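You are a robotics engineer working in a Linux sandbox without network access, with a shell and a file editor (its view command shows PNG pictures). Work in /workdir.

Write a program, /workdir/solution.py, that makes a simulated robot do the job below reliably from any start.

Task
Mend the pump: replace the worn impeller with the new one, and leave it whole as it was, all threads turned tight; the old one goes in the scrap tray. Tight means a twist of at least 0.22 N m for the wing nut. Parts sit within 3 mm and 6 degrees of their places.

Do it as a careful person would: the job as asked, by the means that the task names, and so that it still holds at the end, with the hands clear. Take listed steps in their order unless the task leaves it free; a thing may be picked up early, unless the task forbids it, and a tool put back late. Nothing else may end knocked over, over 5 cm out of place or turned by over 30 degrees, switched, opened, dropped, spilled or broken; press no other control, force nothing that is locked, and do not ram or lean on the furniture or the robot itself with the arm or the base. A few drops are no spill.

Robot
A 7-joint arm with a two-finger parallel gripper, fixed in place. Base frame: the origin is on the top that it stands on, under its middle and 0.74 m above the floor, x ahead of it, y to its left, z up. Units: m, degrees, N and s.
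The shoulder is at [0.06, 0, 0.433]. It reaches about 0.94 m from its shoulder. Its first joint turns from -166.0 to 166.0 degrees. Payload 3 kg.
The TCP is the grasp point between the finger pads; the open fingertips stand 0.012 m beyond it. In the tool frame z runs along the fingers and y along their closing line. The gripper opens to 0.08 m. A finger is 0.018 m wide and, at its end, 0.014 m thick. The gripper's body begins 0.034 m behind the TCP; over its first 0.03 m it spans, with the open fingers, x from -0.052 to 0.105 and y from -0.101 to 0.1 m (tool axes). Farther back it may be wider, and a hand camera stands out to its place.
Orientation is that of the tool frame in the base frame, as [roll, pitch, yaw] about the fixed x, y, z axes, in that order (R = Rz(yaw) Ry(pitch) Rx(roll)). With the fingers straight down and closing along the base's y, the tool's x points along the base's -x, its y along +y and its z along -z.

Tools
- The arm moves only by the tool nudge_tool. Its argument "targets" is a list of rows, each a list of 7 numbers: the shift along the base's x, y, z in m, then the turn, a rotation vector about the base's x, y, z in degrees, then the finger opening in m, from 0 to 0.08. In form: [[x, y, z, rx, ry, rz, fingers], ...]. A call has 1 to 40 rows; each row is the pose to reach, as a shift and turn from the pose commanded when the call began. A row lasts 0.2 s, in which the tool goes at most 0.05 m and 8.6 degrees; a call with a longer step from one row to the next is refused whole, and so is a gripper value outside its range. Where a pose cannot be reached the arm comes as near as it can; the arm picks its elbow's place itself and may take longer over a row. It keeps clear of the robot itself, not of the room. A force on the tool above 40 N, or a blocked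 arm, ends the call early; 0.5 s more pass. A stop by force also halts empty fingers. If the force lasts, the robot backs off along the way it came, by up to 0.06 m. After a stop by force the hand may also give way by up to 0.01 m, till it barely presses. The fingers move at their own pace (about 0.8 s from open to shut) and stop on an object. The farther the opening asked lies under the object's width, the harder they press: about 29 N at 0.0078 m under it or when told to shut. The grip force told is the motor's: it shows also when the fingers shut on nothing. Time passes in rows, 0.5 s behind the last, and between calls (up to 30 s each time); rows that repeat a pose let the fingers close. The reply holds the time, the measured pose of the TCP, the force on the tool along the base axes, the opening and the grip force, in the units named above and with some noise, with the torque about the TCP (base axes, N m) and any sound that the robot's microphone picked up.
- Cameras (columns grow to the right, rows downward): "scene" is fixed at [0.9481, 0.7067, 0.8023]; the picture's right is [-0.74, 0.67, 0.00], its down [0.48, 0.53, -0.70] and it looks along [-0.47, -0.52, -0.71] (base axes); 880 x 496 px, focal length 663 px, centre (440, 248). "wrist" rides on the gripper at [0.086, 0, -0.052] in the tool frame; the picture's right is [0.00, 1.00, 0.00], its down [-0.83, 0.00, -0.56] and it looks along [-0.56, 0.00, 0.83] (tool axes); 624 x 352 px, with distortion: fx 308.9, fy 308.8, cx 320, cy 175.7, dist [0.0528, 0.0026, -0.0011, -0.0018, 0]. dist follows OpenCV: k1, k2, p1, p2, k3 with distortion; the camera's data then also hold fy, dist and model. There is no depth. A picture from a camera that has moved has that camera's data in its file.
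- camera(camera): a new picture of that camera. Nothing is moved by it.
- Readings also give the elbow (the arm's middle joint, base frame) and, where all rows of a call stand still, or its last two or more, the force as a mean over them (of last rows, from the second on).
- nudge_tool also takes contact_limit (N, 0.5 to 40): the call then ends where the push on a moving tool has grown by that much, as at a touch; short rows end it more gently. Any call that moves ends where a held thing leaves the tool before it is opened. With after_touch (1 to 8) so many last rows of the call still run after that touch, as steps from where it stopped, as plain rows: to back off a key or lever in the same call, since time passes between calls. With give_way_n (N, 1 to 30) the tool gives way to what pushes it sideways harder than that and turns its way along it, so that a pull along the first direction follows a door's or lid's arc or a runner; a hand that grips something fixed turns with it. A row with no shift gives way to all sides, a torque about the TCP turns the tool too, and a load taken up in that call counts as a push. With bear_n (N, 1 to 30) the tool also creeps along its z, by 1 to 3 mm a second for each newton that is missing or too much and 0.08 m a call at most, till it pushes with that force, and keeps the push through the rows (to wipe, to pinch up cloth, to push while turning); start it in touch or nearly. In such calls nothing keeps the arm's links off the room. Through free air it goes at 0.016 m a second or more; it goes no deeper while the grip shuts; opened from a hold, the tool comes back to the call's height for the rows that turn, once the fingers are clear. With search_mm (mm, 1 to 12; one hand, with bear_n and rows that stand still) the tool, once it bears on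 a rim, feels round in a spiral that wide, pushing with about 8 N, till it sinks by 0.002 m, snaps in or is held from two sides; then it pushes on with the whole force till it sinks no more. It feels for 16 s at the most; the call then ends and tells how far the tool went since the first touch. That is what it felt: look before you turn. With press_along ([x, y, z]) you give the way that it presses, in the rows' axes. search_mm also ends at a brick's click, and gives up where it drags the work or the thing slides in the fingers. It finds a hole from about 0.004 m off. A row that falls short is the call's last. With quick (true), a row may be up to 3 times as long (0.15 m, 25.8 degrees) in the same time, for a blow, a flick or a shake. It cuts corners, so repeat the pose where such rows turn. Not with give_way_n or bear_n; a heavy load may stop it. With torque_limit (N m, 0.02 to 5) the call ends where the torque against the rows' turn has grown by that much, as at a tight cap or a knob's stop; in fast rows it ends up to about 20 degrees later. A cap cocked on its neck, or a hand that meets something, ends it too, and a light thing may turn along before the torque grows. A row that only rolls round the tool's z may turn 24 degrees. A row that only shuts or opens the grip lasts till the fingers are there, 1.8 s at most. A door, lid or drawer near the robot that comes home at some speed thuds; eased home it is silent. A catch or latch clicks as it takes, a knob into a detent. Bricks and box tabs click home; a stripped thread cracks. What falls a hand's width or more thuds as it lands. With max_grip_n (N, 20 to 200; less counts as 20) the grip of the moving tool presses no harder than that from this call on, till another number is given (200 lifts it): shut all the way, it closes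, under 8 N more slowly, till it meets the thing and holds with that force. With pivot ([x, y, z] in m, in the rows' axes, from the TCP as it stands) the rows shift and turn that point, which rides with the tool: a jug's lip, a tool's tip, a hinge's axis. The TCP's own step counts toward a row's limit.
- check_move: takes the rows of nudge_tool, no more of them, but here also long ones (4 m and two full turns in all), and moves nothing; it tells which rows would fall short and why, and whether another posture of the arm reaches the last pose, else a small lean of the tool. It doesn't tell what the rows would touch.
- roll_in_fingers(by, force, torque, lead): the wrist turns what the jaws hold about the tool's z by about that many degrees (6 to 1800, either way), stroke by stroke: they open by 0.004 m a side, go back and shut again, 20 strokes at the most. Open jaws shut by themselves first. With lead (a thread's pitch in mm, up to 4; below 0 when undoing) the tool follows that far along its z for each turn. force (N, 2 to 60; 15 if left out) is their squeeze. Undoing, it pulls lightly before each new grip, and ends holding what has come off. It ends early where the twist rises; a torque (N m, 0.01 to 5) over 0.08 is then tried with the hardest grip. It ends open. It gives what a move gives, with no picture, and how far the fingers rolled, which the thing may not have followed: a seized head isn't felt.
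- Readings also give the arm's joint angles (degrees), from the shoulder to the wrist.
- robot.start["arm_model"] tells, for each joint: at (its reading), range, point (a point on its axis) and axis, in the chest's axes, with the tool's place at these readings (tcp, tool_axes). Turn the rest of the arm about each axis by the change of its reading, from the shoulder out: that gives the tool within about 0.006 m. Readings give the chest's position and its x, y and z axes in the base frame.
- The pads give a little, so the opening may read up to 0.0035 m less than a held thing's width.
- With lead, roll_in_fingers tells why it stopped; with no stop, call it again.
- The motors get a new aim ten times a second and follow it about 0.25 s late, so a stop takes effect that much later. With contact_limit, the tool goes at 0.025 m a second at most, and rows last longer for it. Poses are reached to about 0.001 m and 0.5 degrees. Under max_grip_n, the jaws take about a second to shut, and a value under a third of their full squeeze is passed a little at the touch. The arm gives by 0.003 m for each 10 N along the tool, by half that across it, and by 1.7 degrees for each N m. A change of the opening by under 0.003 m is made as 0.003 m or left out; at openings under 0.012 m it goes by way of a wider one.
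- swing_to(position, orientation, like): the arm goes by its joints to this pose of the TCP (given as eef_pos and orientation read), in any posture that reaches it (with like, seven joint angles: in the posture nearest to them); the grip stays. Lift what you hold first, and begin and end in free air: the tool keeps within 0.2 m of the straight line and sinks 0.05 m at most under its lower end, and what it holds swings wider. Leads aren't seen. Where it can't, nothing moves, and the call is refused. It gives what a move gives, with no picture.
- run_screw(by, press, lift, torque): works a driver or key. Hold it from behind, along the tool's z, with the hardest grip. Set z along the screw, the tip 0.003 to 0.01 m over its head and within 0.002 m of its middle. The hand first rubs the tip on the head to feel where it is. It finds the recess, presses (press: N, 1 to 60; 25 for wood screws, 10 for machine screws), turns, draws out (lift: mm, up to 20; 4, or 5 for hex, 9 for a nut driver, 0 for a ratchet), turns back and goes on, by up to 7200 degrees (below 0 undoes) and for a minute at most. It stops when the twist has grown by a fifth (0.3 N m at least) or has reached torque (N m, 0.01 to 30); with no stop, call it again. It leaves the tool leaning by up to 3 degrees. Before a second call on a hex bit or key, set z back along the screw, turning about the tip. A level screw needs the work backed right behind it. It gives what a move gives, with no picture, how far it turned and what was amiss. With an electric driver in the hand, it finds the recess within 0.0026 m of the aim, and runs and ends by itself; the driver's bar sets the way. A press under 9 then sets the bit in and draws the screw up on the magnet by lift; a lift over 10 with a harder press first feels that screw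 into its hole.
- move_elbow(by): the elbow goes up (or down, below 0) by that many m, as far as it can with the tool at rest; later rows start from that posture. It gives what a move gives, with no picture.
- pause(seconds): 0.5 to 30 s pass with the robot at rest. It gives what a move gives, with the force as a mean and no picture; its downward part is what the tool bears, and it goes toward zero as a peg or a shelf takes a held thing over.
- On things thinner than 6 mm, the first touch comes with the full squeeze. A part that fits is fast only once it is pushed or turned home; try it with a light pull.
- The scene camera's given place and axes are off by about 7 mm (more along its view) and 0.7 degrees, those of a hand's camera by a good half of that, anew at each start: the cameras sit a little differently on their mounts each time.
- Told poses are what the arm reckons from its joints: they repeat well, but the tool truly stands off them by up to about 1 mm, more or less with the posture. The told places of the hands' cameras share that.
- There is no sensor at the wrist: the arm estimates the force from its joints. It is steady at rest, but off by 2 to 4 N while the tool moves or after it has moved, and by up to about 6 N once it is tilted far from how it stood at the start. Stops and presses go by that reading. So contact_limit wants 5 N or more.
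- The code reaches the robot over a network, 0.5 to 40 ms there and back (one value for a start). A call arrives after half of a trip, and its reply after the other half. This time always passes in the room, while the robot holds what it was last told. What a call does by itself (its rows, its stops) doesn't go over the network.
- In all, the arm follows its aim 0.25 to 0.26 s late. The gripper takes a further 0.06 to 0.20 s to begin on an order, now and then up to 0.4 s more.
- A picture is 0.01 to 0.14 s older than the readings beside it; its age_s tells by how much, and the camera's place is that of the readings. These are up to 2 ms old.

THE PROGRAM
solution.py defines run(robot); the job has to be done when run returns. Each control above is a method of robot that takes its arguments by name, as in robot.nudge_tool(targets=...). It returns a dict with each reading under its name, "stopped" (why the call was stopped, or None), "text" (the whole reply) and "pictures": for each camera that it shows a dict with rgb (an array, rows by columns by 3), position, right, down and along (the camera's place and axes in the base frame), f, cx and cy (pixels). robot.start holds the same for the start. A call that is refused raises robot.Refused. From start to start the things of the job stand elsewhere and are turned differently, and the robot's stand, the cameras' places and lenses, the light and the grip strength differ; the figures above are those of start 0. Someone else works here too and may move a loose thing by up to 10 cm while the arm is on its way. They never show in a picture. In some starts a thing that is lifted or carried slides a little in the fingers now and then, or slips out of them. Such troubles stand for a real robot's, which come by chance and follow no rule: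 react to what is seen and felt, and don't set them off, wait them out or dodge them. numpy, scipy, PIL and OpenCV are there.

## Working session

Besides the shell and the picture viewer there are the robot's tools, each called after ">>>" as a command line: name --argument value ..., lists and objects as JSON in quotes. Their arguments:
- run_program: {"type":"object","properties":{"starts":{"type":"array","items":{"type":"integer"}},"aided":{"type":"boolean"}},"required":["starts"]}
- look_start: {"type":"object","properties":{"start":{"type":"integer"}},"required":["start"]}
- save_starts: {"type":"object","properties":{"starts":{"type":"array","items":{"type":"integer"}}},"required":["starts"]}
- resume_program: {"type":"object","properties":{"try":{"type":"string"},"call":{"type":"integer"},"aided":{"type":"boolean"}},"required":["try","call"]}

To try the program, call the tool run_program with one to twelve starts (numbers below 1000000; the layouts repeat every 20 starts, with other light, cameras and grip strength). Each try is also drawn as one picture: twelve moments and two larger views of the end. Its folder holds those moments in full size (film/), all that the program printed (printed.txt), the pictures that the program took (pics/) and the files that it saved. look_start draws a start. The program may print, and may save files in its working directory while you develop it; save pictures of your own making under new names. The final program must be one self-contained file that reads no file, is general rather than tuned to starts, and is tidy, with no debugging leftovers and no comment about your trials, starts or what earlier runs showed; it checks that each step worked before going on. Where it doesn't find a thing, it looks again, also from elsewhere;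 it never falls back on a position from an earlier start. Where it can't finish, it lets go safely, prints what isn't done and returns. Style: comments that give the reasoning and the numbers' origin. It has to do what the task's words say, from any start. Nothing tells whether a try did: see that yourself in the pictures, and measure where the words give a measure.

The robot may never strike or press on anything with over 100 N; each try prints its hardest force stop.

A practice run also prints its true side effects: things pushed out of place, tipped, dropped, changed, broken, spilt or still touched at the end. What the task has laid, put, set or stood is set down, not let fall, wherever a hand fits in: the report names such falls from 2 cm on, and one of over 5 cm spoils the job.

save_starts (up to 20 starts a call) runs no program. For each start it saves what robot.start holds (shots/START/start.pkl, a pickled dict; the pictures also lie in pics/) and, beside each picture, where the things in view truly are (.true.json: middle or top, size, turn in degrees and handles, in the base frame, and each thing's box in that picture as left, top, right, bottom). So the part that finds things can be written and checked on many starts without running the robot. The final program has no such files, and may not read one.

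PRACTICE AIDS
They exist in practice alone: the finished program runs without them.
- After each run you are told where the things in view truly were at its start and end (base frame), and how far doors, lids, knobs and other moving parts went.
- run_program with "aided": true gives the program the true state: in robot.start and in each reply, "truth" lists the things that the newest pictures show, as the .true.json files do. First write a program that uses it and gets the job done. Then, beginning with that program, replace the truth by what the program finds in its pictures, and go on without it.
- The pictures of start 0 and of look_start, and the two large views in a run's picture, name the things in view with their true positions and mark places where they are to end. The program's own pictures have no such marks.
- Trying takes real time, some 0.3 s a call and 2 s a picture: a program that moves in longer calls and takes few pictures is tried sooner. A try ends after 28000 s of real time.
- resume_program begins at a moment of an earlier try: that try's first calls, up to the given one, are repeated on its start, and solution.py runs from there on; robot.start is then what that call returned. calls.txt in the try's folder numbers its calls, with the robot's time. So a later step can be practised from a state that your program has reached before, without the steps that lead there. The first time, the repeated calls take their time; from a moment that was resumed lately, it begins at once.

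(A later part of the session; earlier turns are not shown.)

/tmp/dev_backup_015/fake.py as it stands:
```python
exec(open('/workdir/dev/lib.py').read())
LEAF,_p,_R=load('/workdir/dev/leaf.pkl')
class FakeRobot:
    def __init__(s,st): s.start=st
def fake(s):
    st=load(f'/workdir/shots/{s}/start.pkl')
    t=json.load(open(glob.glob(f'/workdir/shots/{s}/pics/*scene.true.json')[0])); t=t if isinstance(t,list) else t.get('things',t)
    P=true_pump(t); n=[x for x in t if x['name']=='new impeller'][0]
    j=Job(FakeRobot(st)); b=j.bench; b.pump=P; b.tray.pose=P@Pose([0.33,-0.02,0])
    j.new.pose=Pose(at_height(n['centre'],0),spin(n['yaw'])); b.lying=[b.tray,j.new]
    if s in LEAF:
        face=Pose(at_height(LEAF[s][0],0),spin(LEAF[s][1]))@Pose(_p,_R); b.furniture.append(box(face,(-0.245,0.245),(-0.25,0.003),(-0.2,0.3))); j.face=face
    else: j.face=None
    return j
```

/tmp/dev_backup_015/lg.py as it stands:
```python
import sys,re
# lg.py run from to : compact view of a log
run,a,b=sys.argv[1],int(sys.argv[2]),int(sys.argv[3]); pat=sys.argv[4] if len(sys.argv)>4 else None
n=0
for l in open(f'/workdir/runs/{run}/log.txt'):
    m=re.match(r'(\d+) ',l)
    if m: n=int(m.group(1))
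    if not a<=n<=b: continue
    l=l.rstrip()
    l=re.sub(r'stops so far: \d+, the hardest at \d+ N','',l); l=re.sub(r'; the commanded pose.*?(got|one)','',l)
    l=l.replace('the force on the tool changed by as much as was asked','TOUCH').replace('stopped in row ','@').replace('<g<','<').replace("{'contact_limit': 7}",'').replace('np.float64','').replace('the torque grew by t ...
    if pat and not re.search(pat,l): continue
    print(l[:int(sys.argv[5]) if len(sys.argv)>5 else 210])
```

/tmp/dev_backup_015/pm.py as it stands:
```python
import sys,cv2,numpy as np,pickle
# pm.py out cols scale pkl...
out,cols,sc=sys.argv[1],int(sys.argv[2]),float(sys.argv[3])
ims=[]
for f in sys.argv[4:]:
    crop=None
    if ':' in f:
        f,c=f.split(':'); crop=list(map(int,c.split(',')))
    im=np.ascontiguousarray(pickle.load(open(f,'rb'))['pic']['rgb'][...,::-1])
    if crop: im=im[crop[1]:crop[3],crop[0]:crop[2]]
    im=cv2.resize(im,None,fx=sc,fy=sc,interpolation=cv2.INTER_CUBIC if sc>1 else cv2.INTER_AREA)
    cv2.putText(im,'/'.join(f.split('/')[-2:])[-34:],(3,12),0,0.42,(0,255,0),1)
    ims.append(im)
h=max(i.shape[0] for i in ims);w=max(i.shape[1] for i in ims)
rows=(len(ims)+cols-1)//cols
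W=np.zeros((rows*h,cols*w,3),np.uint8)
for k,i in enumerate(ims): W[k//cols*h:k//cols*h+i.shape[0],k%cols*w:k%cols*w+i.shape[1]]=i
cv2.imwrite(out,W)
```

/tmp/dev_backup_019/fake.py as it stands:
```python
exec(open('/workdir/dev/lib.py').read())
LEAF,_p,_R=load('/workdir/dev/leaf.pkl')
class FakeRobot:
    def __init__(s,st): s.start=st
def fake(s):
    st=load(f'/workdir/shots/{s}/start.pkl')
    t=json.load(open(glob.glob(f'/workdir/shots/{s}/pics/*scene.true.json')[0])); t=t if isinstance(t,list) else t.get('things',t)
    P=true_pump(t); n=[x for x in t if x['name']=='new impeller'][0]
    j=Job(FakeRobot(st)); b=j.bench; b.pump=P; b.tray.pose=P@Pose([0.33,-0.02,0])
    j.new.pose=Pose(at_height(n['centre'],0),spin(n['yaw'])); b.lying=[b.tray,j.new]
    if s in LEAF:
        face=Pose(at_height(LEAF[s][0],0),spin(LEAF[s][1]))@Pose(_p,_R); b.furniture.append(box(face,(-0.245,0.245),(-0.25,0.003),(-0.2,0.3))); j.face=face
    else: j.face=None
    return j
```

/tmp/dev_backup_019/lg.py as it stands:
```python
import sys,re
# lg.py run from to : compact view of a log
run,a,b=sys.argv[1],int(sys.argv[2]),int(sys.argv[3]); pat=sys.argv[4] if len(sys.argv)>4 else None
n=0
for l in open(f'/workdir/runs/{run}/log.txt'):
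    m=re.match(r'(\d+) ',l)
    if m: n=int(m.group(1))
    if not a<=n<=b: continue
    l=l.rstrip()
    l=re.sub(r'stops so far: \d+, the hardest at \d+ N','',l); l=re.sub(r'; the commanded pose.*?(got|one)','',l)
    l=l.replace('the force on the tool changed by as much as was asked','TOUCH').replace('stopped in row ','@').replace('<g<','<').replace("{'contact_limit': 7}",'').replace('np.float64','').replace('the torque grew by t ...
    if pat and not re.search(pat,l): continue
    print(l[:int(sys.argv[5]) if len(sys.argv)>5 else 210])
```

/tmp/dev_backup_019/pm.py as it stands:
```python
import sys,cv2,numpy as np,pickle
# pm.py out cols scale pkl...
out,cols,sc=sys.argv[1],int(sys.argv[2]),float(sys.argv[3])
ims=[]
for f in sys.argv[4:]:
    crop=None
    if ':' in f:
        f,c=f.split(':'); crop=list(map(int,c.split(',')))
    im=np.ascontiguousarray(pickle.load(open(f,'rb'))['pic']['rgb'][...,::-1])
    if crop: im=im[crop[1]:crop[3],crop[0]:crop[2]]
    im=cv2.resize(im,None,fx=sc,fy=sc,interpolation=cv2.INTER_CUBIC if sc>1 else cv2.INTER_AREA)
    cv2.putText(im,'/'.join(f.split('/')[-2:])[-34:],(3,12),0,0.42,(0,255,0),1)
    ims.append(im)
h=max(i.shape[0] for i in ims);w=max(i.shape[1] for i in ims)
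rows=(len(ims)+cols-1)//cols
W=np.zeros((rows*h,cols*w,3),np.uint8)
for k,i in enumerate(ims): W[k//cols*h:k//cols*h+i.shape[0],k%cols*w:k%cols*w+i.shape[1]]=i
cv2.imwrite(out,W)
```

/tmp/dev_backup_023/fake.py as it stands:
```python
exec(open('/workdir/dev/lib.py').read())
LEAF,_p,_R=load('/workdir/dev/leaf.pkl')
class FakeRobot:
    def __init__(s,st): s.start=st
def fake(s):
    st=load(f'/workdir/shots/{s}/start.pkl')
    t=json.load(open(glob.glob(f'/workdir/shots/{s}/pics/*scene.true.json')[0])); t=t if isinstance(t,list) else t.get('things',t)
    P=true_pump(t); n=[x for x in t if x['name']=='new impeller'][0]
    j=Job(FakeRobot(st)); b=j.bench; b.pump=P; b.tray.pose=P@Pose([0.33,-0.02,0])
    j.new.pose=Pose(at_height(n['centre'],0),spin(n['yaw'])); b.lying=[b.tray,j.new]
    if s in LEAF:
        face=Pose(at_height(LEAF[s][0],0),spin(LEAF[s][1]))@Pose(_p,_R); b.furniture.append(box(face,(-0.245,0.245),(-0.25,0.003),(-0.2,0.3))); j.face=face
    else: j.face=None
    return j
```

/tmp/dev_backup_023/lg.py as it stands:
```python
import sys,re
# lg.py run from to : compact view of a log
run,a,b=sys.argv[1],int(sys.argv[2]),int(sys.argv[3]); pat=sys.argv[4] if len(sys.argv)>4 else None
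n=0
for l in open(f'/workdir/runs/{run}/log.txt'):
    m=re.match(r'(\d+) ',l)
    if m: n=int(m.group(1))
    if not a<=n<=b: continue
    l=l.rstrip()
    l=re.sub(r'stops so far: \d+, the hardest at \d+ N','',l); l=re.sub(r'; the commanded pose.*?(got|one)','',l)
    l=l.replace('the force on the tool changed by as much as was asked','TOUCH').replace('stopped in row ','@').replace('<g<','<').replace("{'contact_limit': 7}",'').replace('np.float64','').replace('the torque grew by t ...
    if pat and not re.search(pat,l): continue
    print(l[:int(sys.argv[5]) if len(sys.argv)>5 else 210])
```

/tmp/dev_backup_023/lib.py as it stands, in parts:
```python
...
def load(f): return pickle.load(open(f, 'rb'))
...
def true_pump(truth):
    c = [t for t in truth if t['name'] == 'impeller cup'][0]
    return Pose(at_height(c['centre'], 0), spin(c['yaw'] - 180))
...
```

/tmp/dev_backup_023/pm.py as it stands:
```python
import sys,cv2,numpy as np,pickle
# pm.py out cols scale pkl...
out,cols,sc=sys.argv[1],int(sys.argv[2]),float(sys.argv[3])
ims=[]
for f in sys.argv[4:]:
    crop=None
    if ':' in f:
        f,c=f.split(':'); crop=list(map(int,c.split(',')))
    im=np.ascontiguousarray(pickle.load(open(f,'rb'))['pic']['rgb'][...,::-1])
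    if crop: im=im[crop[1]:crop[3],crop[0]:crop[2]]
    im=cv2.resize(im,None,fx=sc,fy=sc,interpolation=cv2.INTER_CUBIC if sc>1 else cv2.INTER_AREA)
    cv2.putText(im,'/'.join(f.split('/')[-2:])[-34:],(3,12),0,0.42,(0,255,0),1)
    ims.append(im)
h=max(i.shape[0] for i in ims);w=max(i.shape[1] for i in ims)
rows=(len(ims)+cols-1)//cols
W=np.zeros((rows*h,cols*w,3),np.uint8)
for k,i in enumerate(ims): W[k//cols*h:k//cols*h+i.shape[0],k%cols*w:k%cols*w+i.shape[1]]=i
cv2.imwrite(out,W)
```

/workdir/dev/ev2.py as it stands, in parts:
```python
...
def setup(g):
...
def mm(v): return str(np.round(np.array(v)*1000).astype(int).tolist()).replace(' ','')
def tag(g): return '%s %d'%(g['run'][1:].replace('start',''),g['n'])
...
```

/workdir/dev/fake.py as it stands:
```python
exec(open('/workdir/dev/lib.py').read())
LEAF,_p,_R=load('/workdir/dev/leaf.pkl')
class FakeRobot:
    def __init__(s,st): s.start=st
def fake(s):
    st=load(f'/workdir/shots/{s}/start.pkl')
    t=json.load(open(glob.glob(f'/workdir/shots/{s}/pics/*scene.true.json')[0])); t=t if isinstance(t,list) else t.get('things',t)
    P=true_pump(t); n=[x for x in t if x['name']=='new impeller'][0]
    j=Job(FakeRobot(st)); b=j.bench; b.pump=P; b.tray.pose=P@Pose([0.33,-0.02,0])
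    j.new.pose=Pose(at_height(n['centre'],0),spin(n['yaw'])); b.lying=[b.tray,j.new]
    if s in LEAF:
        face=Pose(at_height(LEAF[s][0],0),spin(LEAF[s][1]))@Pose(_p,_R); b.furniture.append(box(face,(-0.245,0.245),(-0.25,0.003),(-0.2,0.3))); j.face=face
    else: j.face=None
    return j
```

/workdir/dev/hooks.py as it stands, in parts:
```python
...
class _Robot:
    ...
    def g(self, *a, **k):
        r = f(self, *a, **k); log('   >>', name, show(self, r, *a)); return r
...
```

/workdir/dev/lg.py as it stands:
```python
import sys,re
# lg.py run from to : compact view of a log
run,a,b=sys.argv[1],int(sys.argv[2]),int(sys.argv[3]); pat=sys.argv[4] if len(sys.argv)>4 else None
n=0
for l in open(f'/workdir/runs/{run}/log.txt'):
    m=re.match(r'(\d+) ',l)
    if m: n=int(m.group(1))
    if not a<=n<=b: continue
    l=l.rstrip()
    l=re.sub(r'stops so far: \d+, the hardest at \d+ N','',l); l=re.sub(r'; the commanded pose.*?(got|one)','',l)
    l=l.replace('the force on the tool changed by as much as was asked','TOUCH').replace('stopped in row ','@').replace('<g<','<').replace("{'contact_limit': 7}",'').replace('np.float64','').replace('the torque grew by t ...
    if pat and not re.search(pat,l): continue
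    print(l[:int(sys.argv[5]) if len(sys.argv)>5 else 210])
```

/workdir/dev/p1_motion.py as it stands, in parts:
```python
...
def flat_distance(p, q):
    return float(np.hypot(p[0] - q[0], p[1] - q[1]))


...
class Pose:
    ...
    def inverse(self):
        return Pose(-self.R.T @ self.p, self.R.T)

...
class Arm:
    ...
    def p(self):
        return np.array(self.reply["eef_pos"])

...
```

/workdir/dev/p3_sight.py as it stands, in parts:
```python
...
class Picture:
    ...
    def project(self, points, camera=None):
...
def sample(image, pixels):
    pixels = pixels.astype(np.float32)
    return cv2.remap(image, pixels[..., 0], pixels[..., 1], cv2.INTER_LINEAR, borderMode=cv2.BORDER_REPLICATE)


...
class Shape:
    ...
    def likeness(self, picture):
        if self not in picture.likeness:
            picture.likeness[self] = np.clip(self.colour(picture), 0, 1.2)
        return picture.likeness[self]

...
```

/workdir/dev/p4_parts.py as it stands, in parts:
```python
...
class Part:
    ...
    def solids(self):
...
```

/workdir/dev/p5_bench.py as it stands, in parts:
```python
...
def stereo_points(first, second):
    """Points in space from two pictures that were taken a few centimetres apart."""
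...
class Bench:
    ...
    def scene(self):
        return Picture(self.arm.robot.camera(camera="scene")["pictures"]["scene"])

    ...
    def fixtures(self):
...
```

View /tmp/m1.png

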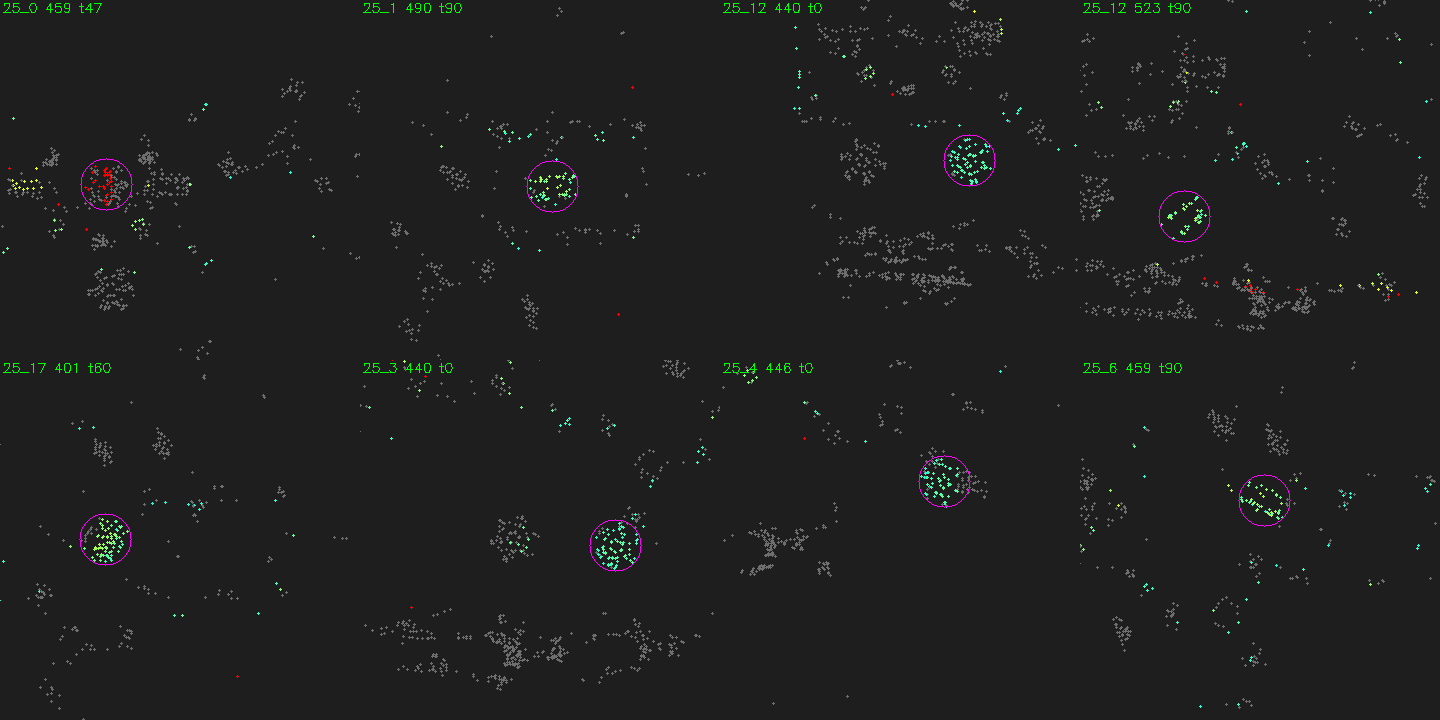

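```bash
cd /workdir; python dev/lg.py 025_start6 471 481 '' 170; echo; python dev/lg.py 025_start12 535 562 'grab|close_on|fallen_in|feel_to' 170; echo; python dev/lg.py 025_start8 505 545 'grab|close_on|fallen_in|put_in|set_down|lift_off|let_go|draw' 170 | head -30
```

```text
471 PIC views<find_fallen<find_again
   >> fallen_in ('worn impeller', 0.56, '[450.9, 548.7, 20.1] y-160.4', 90, 466)
   >> find_again ('worn impeller', '[450.9, 548.7, 20.1] y-160.4', 90, False)
472 745s _slippy<jaws<grab<pick_up [520.6, 520.7, 209.3] y-147.9 l8 F [-2, 2, -1] T -0.07 w80.1 j [99, -4, 34, -159]
473 752s _slippy<travel<go<grab [444.8, 577.6, 159.8] y-0.6 l0 F [0, 2, -2] T -0.11 w80.1 j [89, 36, 49, 37]
474 753s travel<go<grab<pick_up [445.0, 577.6, 159.8] y-0.5 l0 F [-1, 1, -2] T -0.06 w80.1 j [90, 21, 45, 44] {'by': 0.2} out of reach, approached as far as the arm can: 
475 755s _slippy<travel<go<grab [445.5, 577.2, 76.0] y-0.6 l0 F [0, 1, 0] T -0.01 w80.1 j [85, 23, 39, 43]
476 759s _slippy<feel_to<grab<pick_up [445.2, 578.0, 26.5] y-0.5 l0 F [-1, 2, -1] T 0.04 w80.1 j [81, 23, 37, 44] 
477 760s _slippy<jaws<close_on<grab [445.2, 578.0, 26.5] y-0.5 l0 F [-1, 2, -1] T 0.05 w41.1 j [81, 23, 37, 44]
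   >> close_on ('worn impeller', False, '[450.9, 548.7, 20.1] y-160.4', [-6.0, 0.0, 6.3])
478 761s _slippy<jaws<grab<pick_up [445.2, 578.0, 26.5] y-0.5 l0 F [0, 3, -1] T 0.06 w80.1 j [81, 23, 37, 44]
479 762s _slippy<rise<grab<pick_up [444.9, 577.7, 76.5] y-0.5 l0 F [0, 2, 0] T 0.06 w80.1 j [85, 22, 39, 44]
   >> grab ('worn impeller', None)
480 763s _slippy<jaws<find_fallen<find_again [445.1, 577.6, 76.2] y-0.5 l0 F [0, 2, 0] T 0.07 w80.1 j [85, 22, 39, 44]
481 764s _slippy<rise<travel<go [444.9, 577.3, 209.0] y-0.5 l0 F [1, 1, -2] T 0.02 w80.1 j [91, 19, 48, 45]

   >> fallen_in ('worn impeller', 0.13, '[401.1, -423.4, 0.0] y21.2', 0, 887)
   >> fallen_in ('worn impeller', 0.56, '[315.9, -443.2, 20.1] y173.9', 90, 466)
553 975s _slippy<jaws<grab<pick_up [161.2, -535.8, 289.9] y86.4 l8 F [-1, 3, 1] T 0.0 w50.0 j [133, 8, 30, -171]
555 984s _slippy<travel<go<grab [317.9, -426.0, 309.6] y-156.0 l-0 F [1, 2, 1] T -0.07 w50.0 j [136, 2, 42, 95]
556 986s _slippy<travel<go<grab [318.1, -426.3, 75.4] y-155.9 l-0 F [0, 3, 1] T 0.08 w50.0 j [129, 48, 19, 62]
557 990s _slippy<feel_to<grab<pick_up [317.7, -426.4, 26.6] y-155.9 l-0 F [-1, 2, 1] T 0.0 w50.0 j [124, 52, 15, 58] 
558 991s _slippy<jaws<close_on<grab [317.7, -426.4, 26.6] y-155.9 l-0 F [-1, 1, 1] T 0.0 w41.0 j [124, 52, 15, 58]
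   >> close_on ('worn impeller', False, '[315.9, -443.2, 20.1] y173.9', [-8.5, 0.0, 6.5])
559 992s _slippy<jaws<grab<pick_up [317.7, -426.4, 26.5] y-155.9 l-0 F [-1, 2, 1] T 0.0 w50.0 j [124, 52, 15, 58]
560 993s _slippy<rise<grab<pick_up [317.5, -426.3, 76.4] y-155.9 l-0 F [0, 2, 1] T 0.03 w50.0 j [129, 48, 19, 62]
   >> grab ('worn impeller', None)

   >> fallen_in ('worn impeller', 0.54, '[501.5, 161.2, 65.2] y6.6', 16, 646)
508 863s _slippy<jaws<grab<pick_up [542.5, 131.6, 209.5] y179.9 l8 F [0, -1, 1] T 0.22 w79.8 j [142, -10, 16, -156]
509 869s _slippy<travel<go<grab [500.5, 170.7, 159.6] y26.5 l-0 F [1, -2, 2] T 0.12 w79.8 j [141, 16, 19, -17]
510 870s _slippy<travel<go<grab [499.5, 171.6, 137.2] y26.7 l-0 F [1, -1, 2] T 0.1 w79.8 j [140, 21, 17, -20]
511 874s _slippy<feel_to<grab<pick_up [499.8, 171.2, 87.2] y26.7 l-0 F [1, -1, 2] T 0.23 w79.8 j [137, 24, 11, -24] 
512 875s _slippy<jaws<close_on<grab [501.8, 170.0, 88.0] y26.7 l-0 F [3, -2, 2] T 0.29 w41.2 j [137, 24, 11, -24]
   >> close_on ('worn impeller', False, '[501.5, 161.2, 65.2] y6.6', [4.3, 0.0, 22.8])
513 876s _slippy<jaws<grab<pick_up [501.9, 170.0, 88.0] y26.8 l-0 F [1, 0, 2] T 0.26 w80.0 j [137, 24, 11, -24]
514 877s _slippy<rise<grab<pick_up [499.7, 171.1, 137.8] y26.8 l-0 F [0, -1, 1] T 0.25 w80.0 j [140, 20, 17, -20]
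   >> grab ('worn impeller', None)
   >> fallen_in ('worn impeller', 0.52, '[497.7, 168.7, 66.0] y23.9', 0, 609)
532 924s _slippy<jaws<grab<pick_up [541.8, 131.4, 209.8] y-179.9 l8 F [1, 0, 0] T 0.4 w80.0 j [142, -2, 16, -162]
533 929s _slippy<travel<go<grab [488.6, 177.8, 159.8] y43.7 l-0 F [2, -1, 2] T 0.19 w80.0 j [142, 24, 20, -39]
534 930s _slippy<travel<go<grab [488.0, 177.9, 138.7] y43.8 l-0 F [1, -1, 2] T 0.02 w80.0 j [141, 27, 17, -41]
535 934s _slippy<feel_to<grab<pick_up [488.9, 177.8, 88.4] y43.8 l-0 F [0, -2, 3] T 0.21 w80.0 j [138, 33, 12, -46] 
536 936s _slippy<jaws<close_on<grab [499.9, 174.4, 91.6] y44.0 l-1 F [21, -10, -2] T 0.33 w44.1 j [137, 32, 11, -46]
537 942s _slippy<jaws<close_on<grab [496.5, 176.9, 91.5] y44.2 l-1 F [20, -4, -1] T 0.38 w38.7 j [137, 32, 11, -46]
   >> close_on ('worn impeller', False, '[497.7, 168.7, 66.0] y23.9', [5.2, 0.0, 25.5])
   >> grab ('worn impeller', 0.0)
539 945s _slippy<travel<go<put_in_tray [775.8, 146.3, 189.5] y11.6 l0 F [-1, 0, 0] T 0.11 w38.6 j [78, 28, 54, -14]
540 946s _slippy<travel<go<put_in_tray [775.9, 146.6, 190.0] y11.6 l0 F [0, 0, 0] T 0.11 w38.6 j [78, 28, 54, -13]
541 PIC put_in_tray<scrap worn impelle(775, 145, 175) y-167.0 t1
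542 947s _slippy<travel<go<put_in_tray [810.5, 153.2, 190.3] y11.6 l0 F [1, -2, 1] T -0.01 w38.6 j [64, 27, 60, -11]
543 948s _slippy<travel<go<put_in_tray [810.2, 153.7, 190.1] y11.6 l0 F [1, -2, 0] T 0.02 w38.6 j [64, 27, 60, -11]
544 949s _slippy<set_down<put_in_tray<scrap [809.5, 153.6, 47.6] y11.6 l0 F [1, -2, 1] T 0.17 w38.6 j [52, 27, 53, -9]
545 952s _slippy<feel_to<lower<set_down [809.8, 153.3, 29.2] y11.6 l0 F [0, -2, 3] T 0.15 w38.6 j [48, 27, 54, -9]  @13: TOUCH
```

```bash
cd /workdir; python dev/lg.py 025_start8 545 562 '' 175 | head -22; python dev/pm.py /tmp/m1.png 2 1.0 runs/025_start8/c0541.pkl $(ls runs/025_start8/c05[5-6]*.pkl | head -1) runs/025_start0/c0459.pkl runs/025_start17/c0401.pkl
```

```text
545 952s _slippy<feel_to<lower<set_down [809.8, 153.3, 29.2] y11.6 l0 F [0, -2, 3] T 0.15 w38.6 j [48, 27, 54, -9]  @13: TOUCH
546 954s _slippy<feel_to<lower<set_down [809.9, 153.4, 29.1] y11.7 l0 F [1, -2, 3] T 0.06 w38.6 j [47, 27, 54, -9]  @3: TOUCH
547 954s _slippy<jaws<let_go<set_down [809.9, 153.5, 29.1] y11.7 l0 F [1, -2, 3] T 0.06 w53.6 j [47, 27, 54, -9]
548 955s _slippy<rise<let_go<set_down [809.4, 153.3, 78.7] y11.7 l0 F [1, -2, 0] T 0.21 w53.6 j [57, 26, 54, -10]
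549 957s _slippy<jaws<take<pick_up [809.6, 153.4, 78.6] y11.7 l0 F [1, -2, 1] T 0.18 w79.6 j [56, 26, 54, -10]
550 959s _slippy<rise<travel<go [809.7, 153.8, 159.5] y11.7 l0 F [1, -2, 1] T 0.15 w79.6 j [63, 24, 57, -10]
551 963s _slippy<travel<go<watch [265.6, 218.5, 159.7] y35.9 l12 F [0, 0, 1] T 0.13 w79.6 j [165, 10, 22, 2]
552 964s _slippy<travel<go<watch [265.0, 219.4, 72.8] y35.9 l12 F [1, -1, 1] T 0.06 w79.6 j [157, 37, 9, -18]
553 PIC watch<take<pick_up worn impelle(275, 200, 58) y-142.0 t12
   >> watch ('new impeller', True, '[266.9, 218.5, 0.0] y6.1')
554 965s _slippy<jaws<take<pick_up [265.0, 219.4, 72.8] y35.9 l12 F [1, -1, 2] T 0.05 w55.6 j [157, 37, 9, -18]
555 968s _slippy<feel_to<take<pick_up [266.5, 218.7, 47.5] y35.9 l12 F [2, -1, 0] T 0.12 w55.6 j [155, 39, 5, -21]  @11: TOUCH
556 969s _slippy<feel_to<take<pick_up [266.9, 218.0, 44.1] y35.9 l12 F [2, 0, 1] T 0.09 w55.6 j [154, 39, 5, -21]  @3: TOUCH
557 970s _slippy<feel_to<take<pick_up [267.1, 218.1, 43.9] y35.9 l12 F [1, -1, 1] T 0.1 w55.6 j [154, 39, 5, -21]  @2: TOUCH
558 971s _slippy<rise<take<pick_up [266.2, 218.3, 72.7] y35.9 l12 F [2, 0, 0] T 0.01 w55.6 j [157, 37, 9, -18]
559 973s _slippy<jaws<take<pick_up [266.5, 218.5, 72.2] y35.9 l12 F [2, 0, 0] T 0.02 w79.6 j [157, 37, 9, -18]
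560 980s _slippy<travel<go<watch [267.7, 218.6, 73.2] y-143.8 l-12 F [2, 0, 1] T 0.03 w79.6 j [157, -40, 10, -141]
561 981s travel<go<watch<take [267.6, 218.4, 72.9] y-143.8 l-12 F [1, -1, 1] T 0.01 w79.6 j [159, -13, 7, -161] {'by': 0.2} out of reach, approached as far as the arm can: row
562 982s _slippy<travel<go<watch [267.6, 218.7, 73.0] y-143.8 l-12 F [1, -1, 1] T 0.01 w79.6 j [159, -13, 7, -161]
```

View /tmp/m1.png

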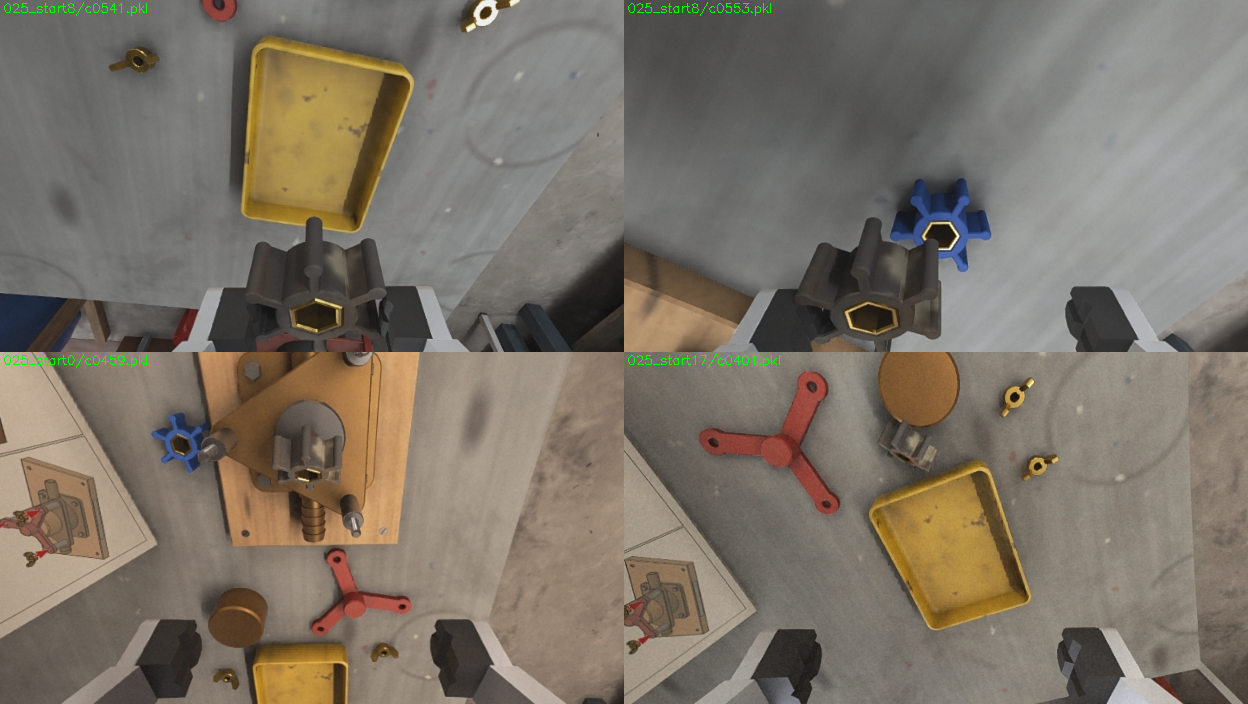

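```bash
cd /workdir; for s in 1 3 17; do echo "== $s"; grep -n -B3 -A1 -E "force on the tool (was|above|rose|pass)|above 40|blocked|hardest at" runs/025_start$s/log.txt | grep -v TOUCH | sed -e 's/_slippy<//; s/stops so far.*//; s/j \[[^]]*\]//' | cut -d- -f2- | cut -c1-175 | awk '!s[$0]++' | head -9; done
```

```text
== 1
1028 1924s views<find_fallen<find_again [197.4, -201.7, 213.9] y-81.3 l25 F [0, -1, -1] T -0.09 w80.0  
1029 PIC wrist picture<views<find_fallen<find_again
1030 1925s rise<travel<go [198.0, -202.5, 260.9] y-81.4 l25 F [0, 2, -1] T 0.08 w80.0  
341.2, 261.5] y-26.2 l-2 F [0, 1, -2] T -0.03 w80.0   
== 3
501 821s jaws<grab<pick_up [422.2, -200.6, 247.5] y142.6 l-12 F [2, 1, 2] T 0.08 w49.7  
502 827s travel<go<grab [332.5, 51.1, 159.9] y1.6 l12 F [2, 1, 2] T 0.16 w49.7  
503 828s travel<go<grab [332.9, 51.0, 78.5] y1.6 l12 F [1, -1, 1] T 0.07 w49.7  
565:504 832s feel_to<grab<pick_up [332.2, 51.3, 32.2] y1.6 l12 F [2, 0, 2] T 0.12 w49.7  {'contact_limit': 7} 
566:505 833s feel_to<grab<pick_up [332.3, 51.4, 32.0] y1.6 l12 F [2, 0, 2] T 0.0 w49.7  {'contact_limit': 7} 
567:506 834s jaws<close_on<grab [332.3, 51.4, 32.0] y1.6 l12 F [2, 0, 2] T 0.01 w40.7   
   >> close_on ('worn impeller', False, '[315.9, 50.8, 20.9] y91.6', [13.8, 0.0, 14.2])
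569:507 835s jaws<grab<pick_up [332.3, 51.4, 32.0] y1.6 l12 F [1, 0, 2] T 0.01 w49.7   
570:508 836s rise<grab<pick_up [332.4, 51.6, 78.4] y1.6 l12 F [2, 0, 2] T 0.05 w49.7   
== 17
582 988s travel<go<grab [349.2, 198.2, 75.4] y83.4 l12 F [1, -1, -1] T 0.14 w79.5  
583 992s feel_to<grab<pick_up [349.6, 198.0, 26.7] y83.4 l12 F [1, 0, 0] T -0.04 w79.5  {'contact_limit': 7}
584 994s jaws<close_on<grab [340.0, 195.8, 25.6] y84.0 l13 F [-19, -3, 3] T 0.34 w43.9  
27, -4, 5] T -0.01 w29.4   
7, 2] T -0.01 w28.7   
   >> close_on ('worn impeller', False, '[350.8, 208.7, 20.1] y43.3', [-19.3, 0.0, 1.6])
   >> grab ('worn impeller', 12.0)
8, 2] T 0.04 w14.9   
1] T 0.16 w0.0   
```

```bash
cd /workdir; for s in 1 3 17; do echo "== $s"; n=$(grep -E "hardest at [1-9]" runs/025_start$s/log.txt | head -1 | cut -d' ' -f1); python dev/lg.py 025_start$s $((n-2)) $((n+1)) '' 230 | sed 's/_slippy<//'; done; python - <<'E'
exec(open('/workdir/dev/lib.py').read())
# where the things on the shelf stand, in the pump's frame
S=set()
for s in range(20):
    f=glob.glob(f'/workdir/shots/{s}/pics/*scene.true.json')
    if not f: continue
    t=json.load(open(f[0])); t=t if isinstance(t,list) else t.get('things',t); P=true_pump(t)
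    for x in t:
        if not any(k in x['name'] for k in ('nut','yoke','impeller','leaflet','scrap')): S.add((x['name'],tuple(int(v) for v in np.round(P.inverse()(x.get('centre') or x.get('top'))*100)),tuple(x.get('size',()))))
for x in sorted(S): print(x)
E
```

```text
== 1
1029 PIC views<find_fallen<find_again
1030 1925s rise<travel<go [198.0, -202.5, 260.9] y-81.4 l25 F [0, 2, -1] T 0.08 w80.0 j [167, -7, 57, 27]
1031 1928s travel<go<views [261.3, -341.2, 261.5] y-26.2 l-2 F [0, 1, -2] T -0.03 w80.0 j [157, -16, 28, -21]   @15: the force on the tool passed its limit at 62 N (the readings are from after the stop)
== 3
502 827s travel<go<grab [332.5, 51.1, 159.9] y1.6 l12 F [2, 1, 2] T 0.16 w49.7 j [169, 12, 21, 0]
503 828s travel<go<grab [332.9, 51.0, 78.5] y1.6 l12 F [1, -1, 1] T 0.07 w49.7 j [158, 62, 15, -37]
504 832s feel_to<grab<pick_up [332.2, 51.3, 32.2] y1.6 l12 F [2, 0, 2] T 0.12 w49.7 j [151, 75, 11, -49]   @18: the force on the tool passed its limit at 40 N (the readings are from after the stop)
505 833s feel_to<grab<pick_up [332.3, 51.4, 32.0] y1.6 l12 F [2, 0, 2] T 0.0 w49.7 j [151, 75, 11, -49]   @2: TOUCH
== 17
583 992s feel_to<grab<pick_up [349.6, 198.0, 26.7] y83.4 l12 F [1, 0, 0] T -0.04 w79.5 j [149, 8, 2, -47] 
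584 994s jaws<close_on<grab [340.0, 195.8, 25.6] y84.0 l13 F [-19, -3, 3] T 0.34 w43.9 j [150, 8, 2, -47]
585 995s jaws<close_on<grab [337.9, 191.5, 26.3] y84.3 l13 F [-27, -4, 5] T -0.01 w29.4 j [150, 7, 3, -47]   @1: the force on the tool passed its limit at 44 N (the readings are from after the stop)
586 996s jaws<close_on<grab [337.8, 191.4, 26.3] y84.2 l13 F [4, -7, 2] T -0.01 w28.7 j [150, 7, 2, -47]  
   >> close_on ('worn impeller', False, '[350.8, 208.7, 20.1] y43.3', [-19.3, 0.0, 1.6])
   >> grab ('worn impeller', 12.0)
('lid', (14, -56, 45), (0.066, 0.066, 0.046))
('penetrating oil can', (14, -56, 38), (0.066, 0.066, 0.162))
('wire spool', (-30, -55, 32), (0.06, 0.06, 0.045))
('wire spool', (-22, -55, 32), (0.06, 0.06, 0.045))
('wire spool', (-14, -55, 32), (0.06, 0.06, 0.045))
('wire spool', (-6, -55, 32), (0.06, 0.06, 0.045))
```

View /workdir/start0/pics/000_scene.png

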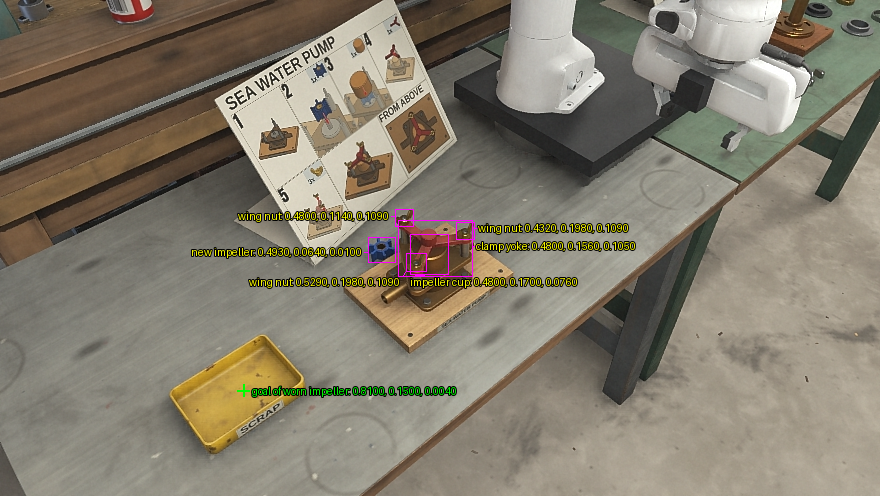

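```bash
cd /workdir; cat > dev/x_t.py <<'E'
from scipy.spatial import cKDTree
def cloud_of(S,pictures,points):
    if len(points)<10: return points[:0]
    grey=np.max([sample(S.likeness(q),q.project(points)[None])[0] for q in pictures],axis=0)
    grey=np.median([sample(cv2.blur(S.likeness(q),(5,5)),q.project(points)[None])[0] for q in pictures],axis=0)
    points=points[grey>GR]
    if len(points)<3: return points
    near=np.linalg.norm(points[:,None]-points,axis=-1)<S.radius+0.003
    middle=points[near[np.argmax(near.sum(1))]].mean(0)
    return points[np.linalg.norm(points-middle,axis=1)<S.radius+0.008]
GR=float(os.environ.get('GR',0.3))
def loose_of(b,pts,others):
    taken=b.furniture+[s for o in others for s in o.solids()]
    gaps=np.min([d(pts) for d in taken+b.fixtures()]+[pts[:,2]-0.003],axis=0)
    return pts[(gaps>0.004)|((np.hypot(*(pts-b.pump.p)[:,:2].T)<0.035)&(pts[:,2]>0.07))]
E
cat > /tmp/t13.py <<'E'
exec(open('/workdir/dev/ev2.py').read())
def one(g):
    j,b,P,part,pics,pairs,others=setup(g); pts=np.vstack([stereo_points(*p) for p in pairs])
    c=cloud_of(part.shape,pics,loose_of(b,pts,others)); T=g['true']
    hit=len(c) and T is not None and np.linalg.norm(c.mean(0)-T['centre'])<0.025
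    return tag(g),len(c),bool(hit),T is not None and flat_distance(T['centre'],g['place'])<0.125,mm(P.inverse()(c.mean(0))) if len(c) else ''
if __name__=='__main__':
    from multiprocessing import Pool
    cv2.setNumThreads(1)
    with Pool(2) as p: R=p.map(one,[g for g in G if g['kind']=='worn' and 'start5' not in g['run']])
    print('true, in range:',sorted(r[1] for r in R if r[2] and r[3])); print('true, further:',sorted(r[1] for r in R if r[2] and not r[3]))
    print('missed:',[r for r in R if r[3] and not r[2]])
    print('false:',[(r[0],r[1],r[4]) for r in sorted(R,key=lambda r:-r[1]) if not r[2]][:12])
E
X=1 python /tmp/t13.py
```

```text
true, in range: [28, 32, 33, 34, 35, 36, 37, 39, 39, 39, 39, 39, 41, 41, 41, 42, 43, 43, 45, 46, 46, 48, 49, 53, 53, 54, 57, 57, 62, 62, 64, 65, 66, 68, 69, 70, 70, 71, 72, 74, 74, 77, 79, 83]
true, further: [6, 6, 6, 7, 7, 7, 9, 9, 11, 12, 13, 13, 14, 14, 14, 15, 15, 15, 15, 15, 16, 16, 16, 17, 19, 19, 19, 22, 24, 24, 25, 25, 25, 25, 25, 27, 27, 29, 29, 29, 29, 35, 36, 36, 38, 40, 40, 40, 40, 41, 43, 45, 45, 46, 46, 46, 48, 49, 50, 50, 55, 67, 72, 72]
missed: []
false: [('25_4 524', 17, '[-2,82,13]'), ('25_6 561', 17, '[-1,0,82]'), ('25_0 763', 16, '[-19,80,11]'), ('25_3 424', 16, '[-2,-1,82]'), ('25_6 685', 16, '[1,-1,83]'), ('25_1 754', 15, '[-4,-3,80]'), ('25_1 801', 14, '[2,-1,83]'), ('25_1 875', 14, '[2,1,80]'), ('25_3 455', 14, '[27,82,13]'), ('25_6 808', 14, '[-2,0,83]'), ('25_6 824', 14, '[150,-235,64]'), ('25_1 613', 13, '[23,81,11]')]
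```

```bash
cd /workdir; ls; ls dev; wc -l dev/*.py /tmp/solution_024.py; cat dev/build.sh
```

```text
dev
log.txt
pics
runs
shots
solution.py
start0
base.py
build.sh
cam.py
dbg.py
drops.py
ed.py
ev2.py
evdrops.py
fake.py
hooks.py
leaf.pkl
lg.py
lib.py
mkdrops.py
mont.py
old
p1_motion.py
p2_room.py
p3_sight.py
p4_parts.py
p5_bench.py
p6_hands.py
p7_job.py
pm.py
x_drop.py
x_slip.py
x_survey.py
x_t.py
    91 dev/base.py
    14 dev/cam.py
    13 dev/dbg.py
    28 dev/drops.py
    11 dev/ed.py
    25 dev/ev2.py
    44 dev/evdrops.py
    14 dev/fake.py
    73 dev/hooks.py
    13 dev/lg.py
    37 dev/lib.py
    60 dev/mkdrops.py
    18 dev/mont.py
   320 dev/p1_motion.py
    63 dev/p2_room.py
   336 dev/p3_sight.py
    83 dev/p4_parts.py
   320 dev/p5_bench.py
   239 dev/p6_hands.py
   378 dev/p7_job.py
    18 dev/pm.py
    53 dev/x_drop.py
    35 dev/x_slip.py
     6 dev/x_survey.py
    15 dev/x_t.py
  1657 /tmp/solution_024.py
  3964 total
#!/bin/sh
cd /workdir && cat dev/p[1-9]_*.py $1 dev/hooks.py > solution.py && python -c "import ast;ast.parse(open('solution.py').read())" && python -m pyflakes solution.py 2>/dev/null | head; wc -l solution.py
```

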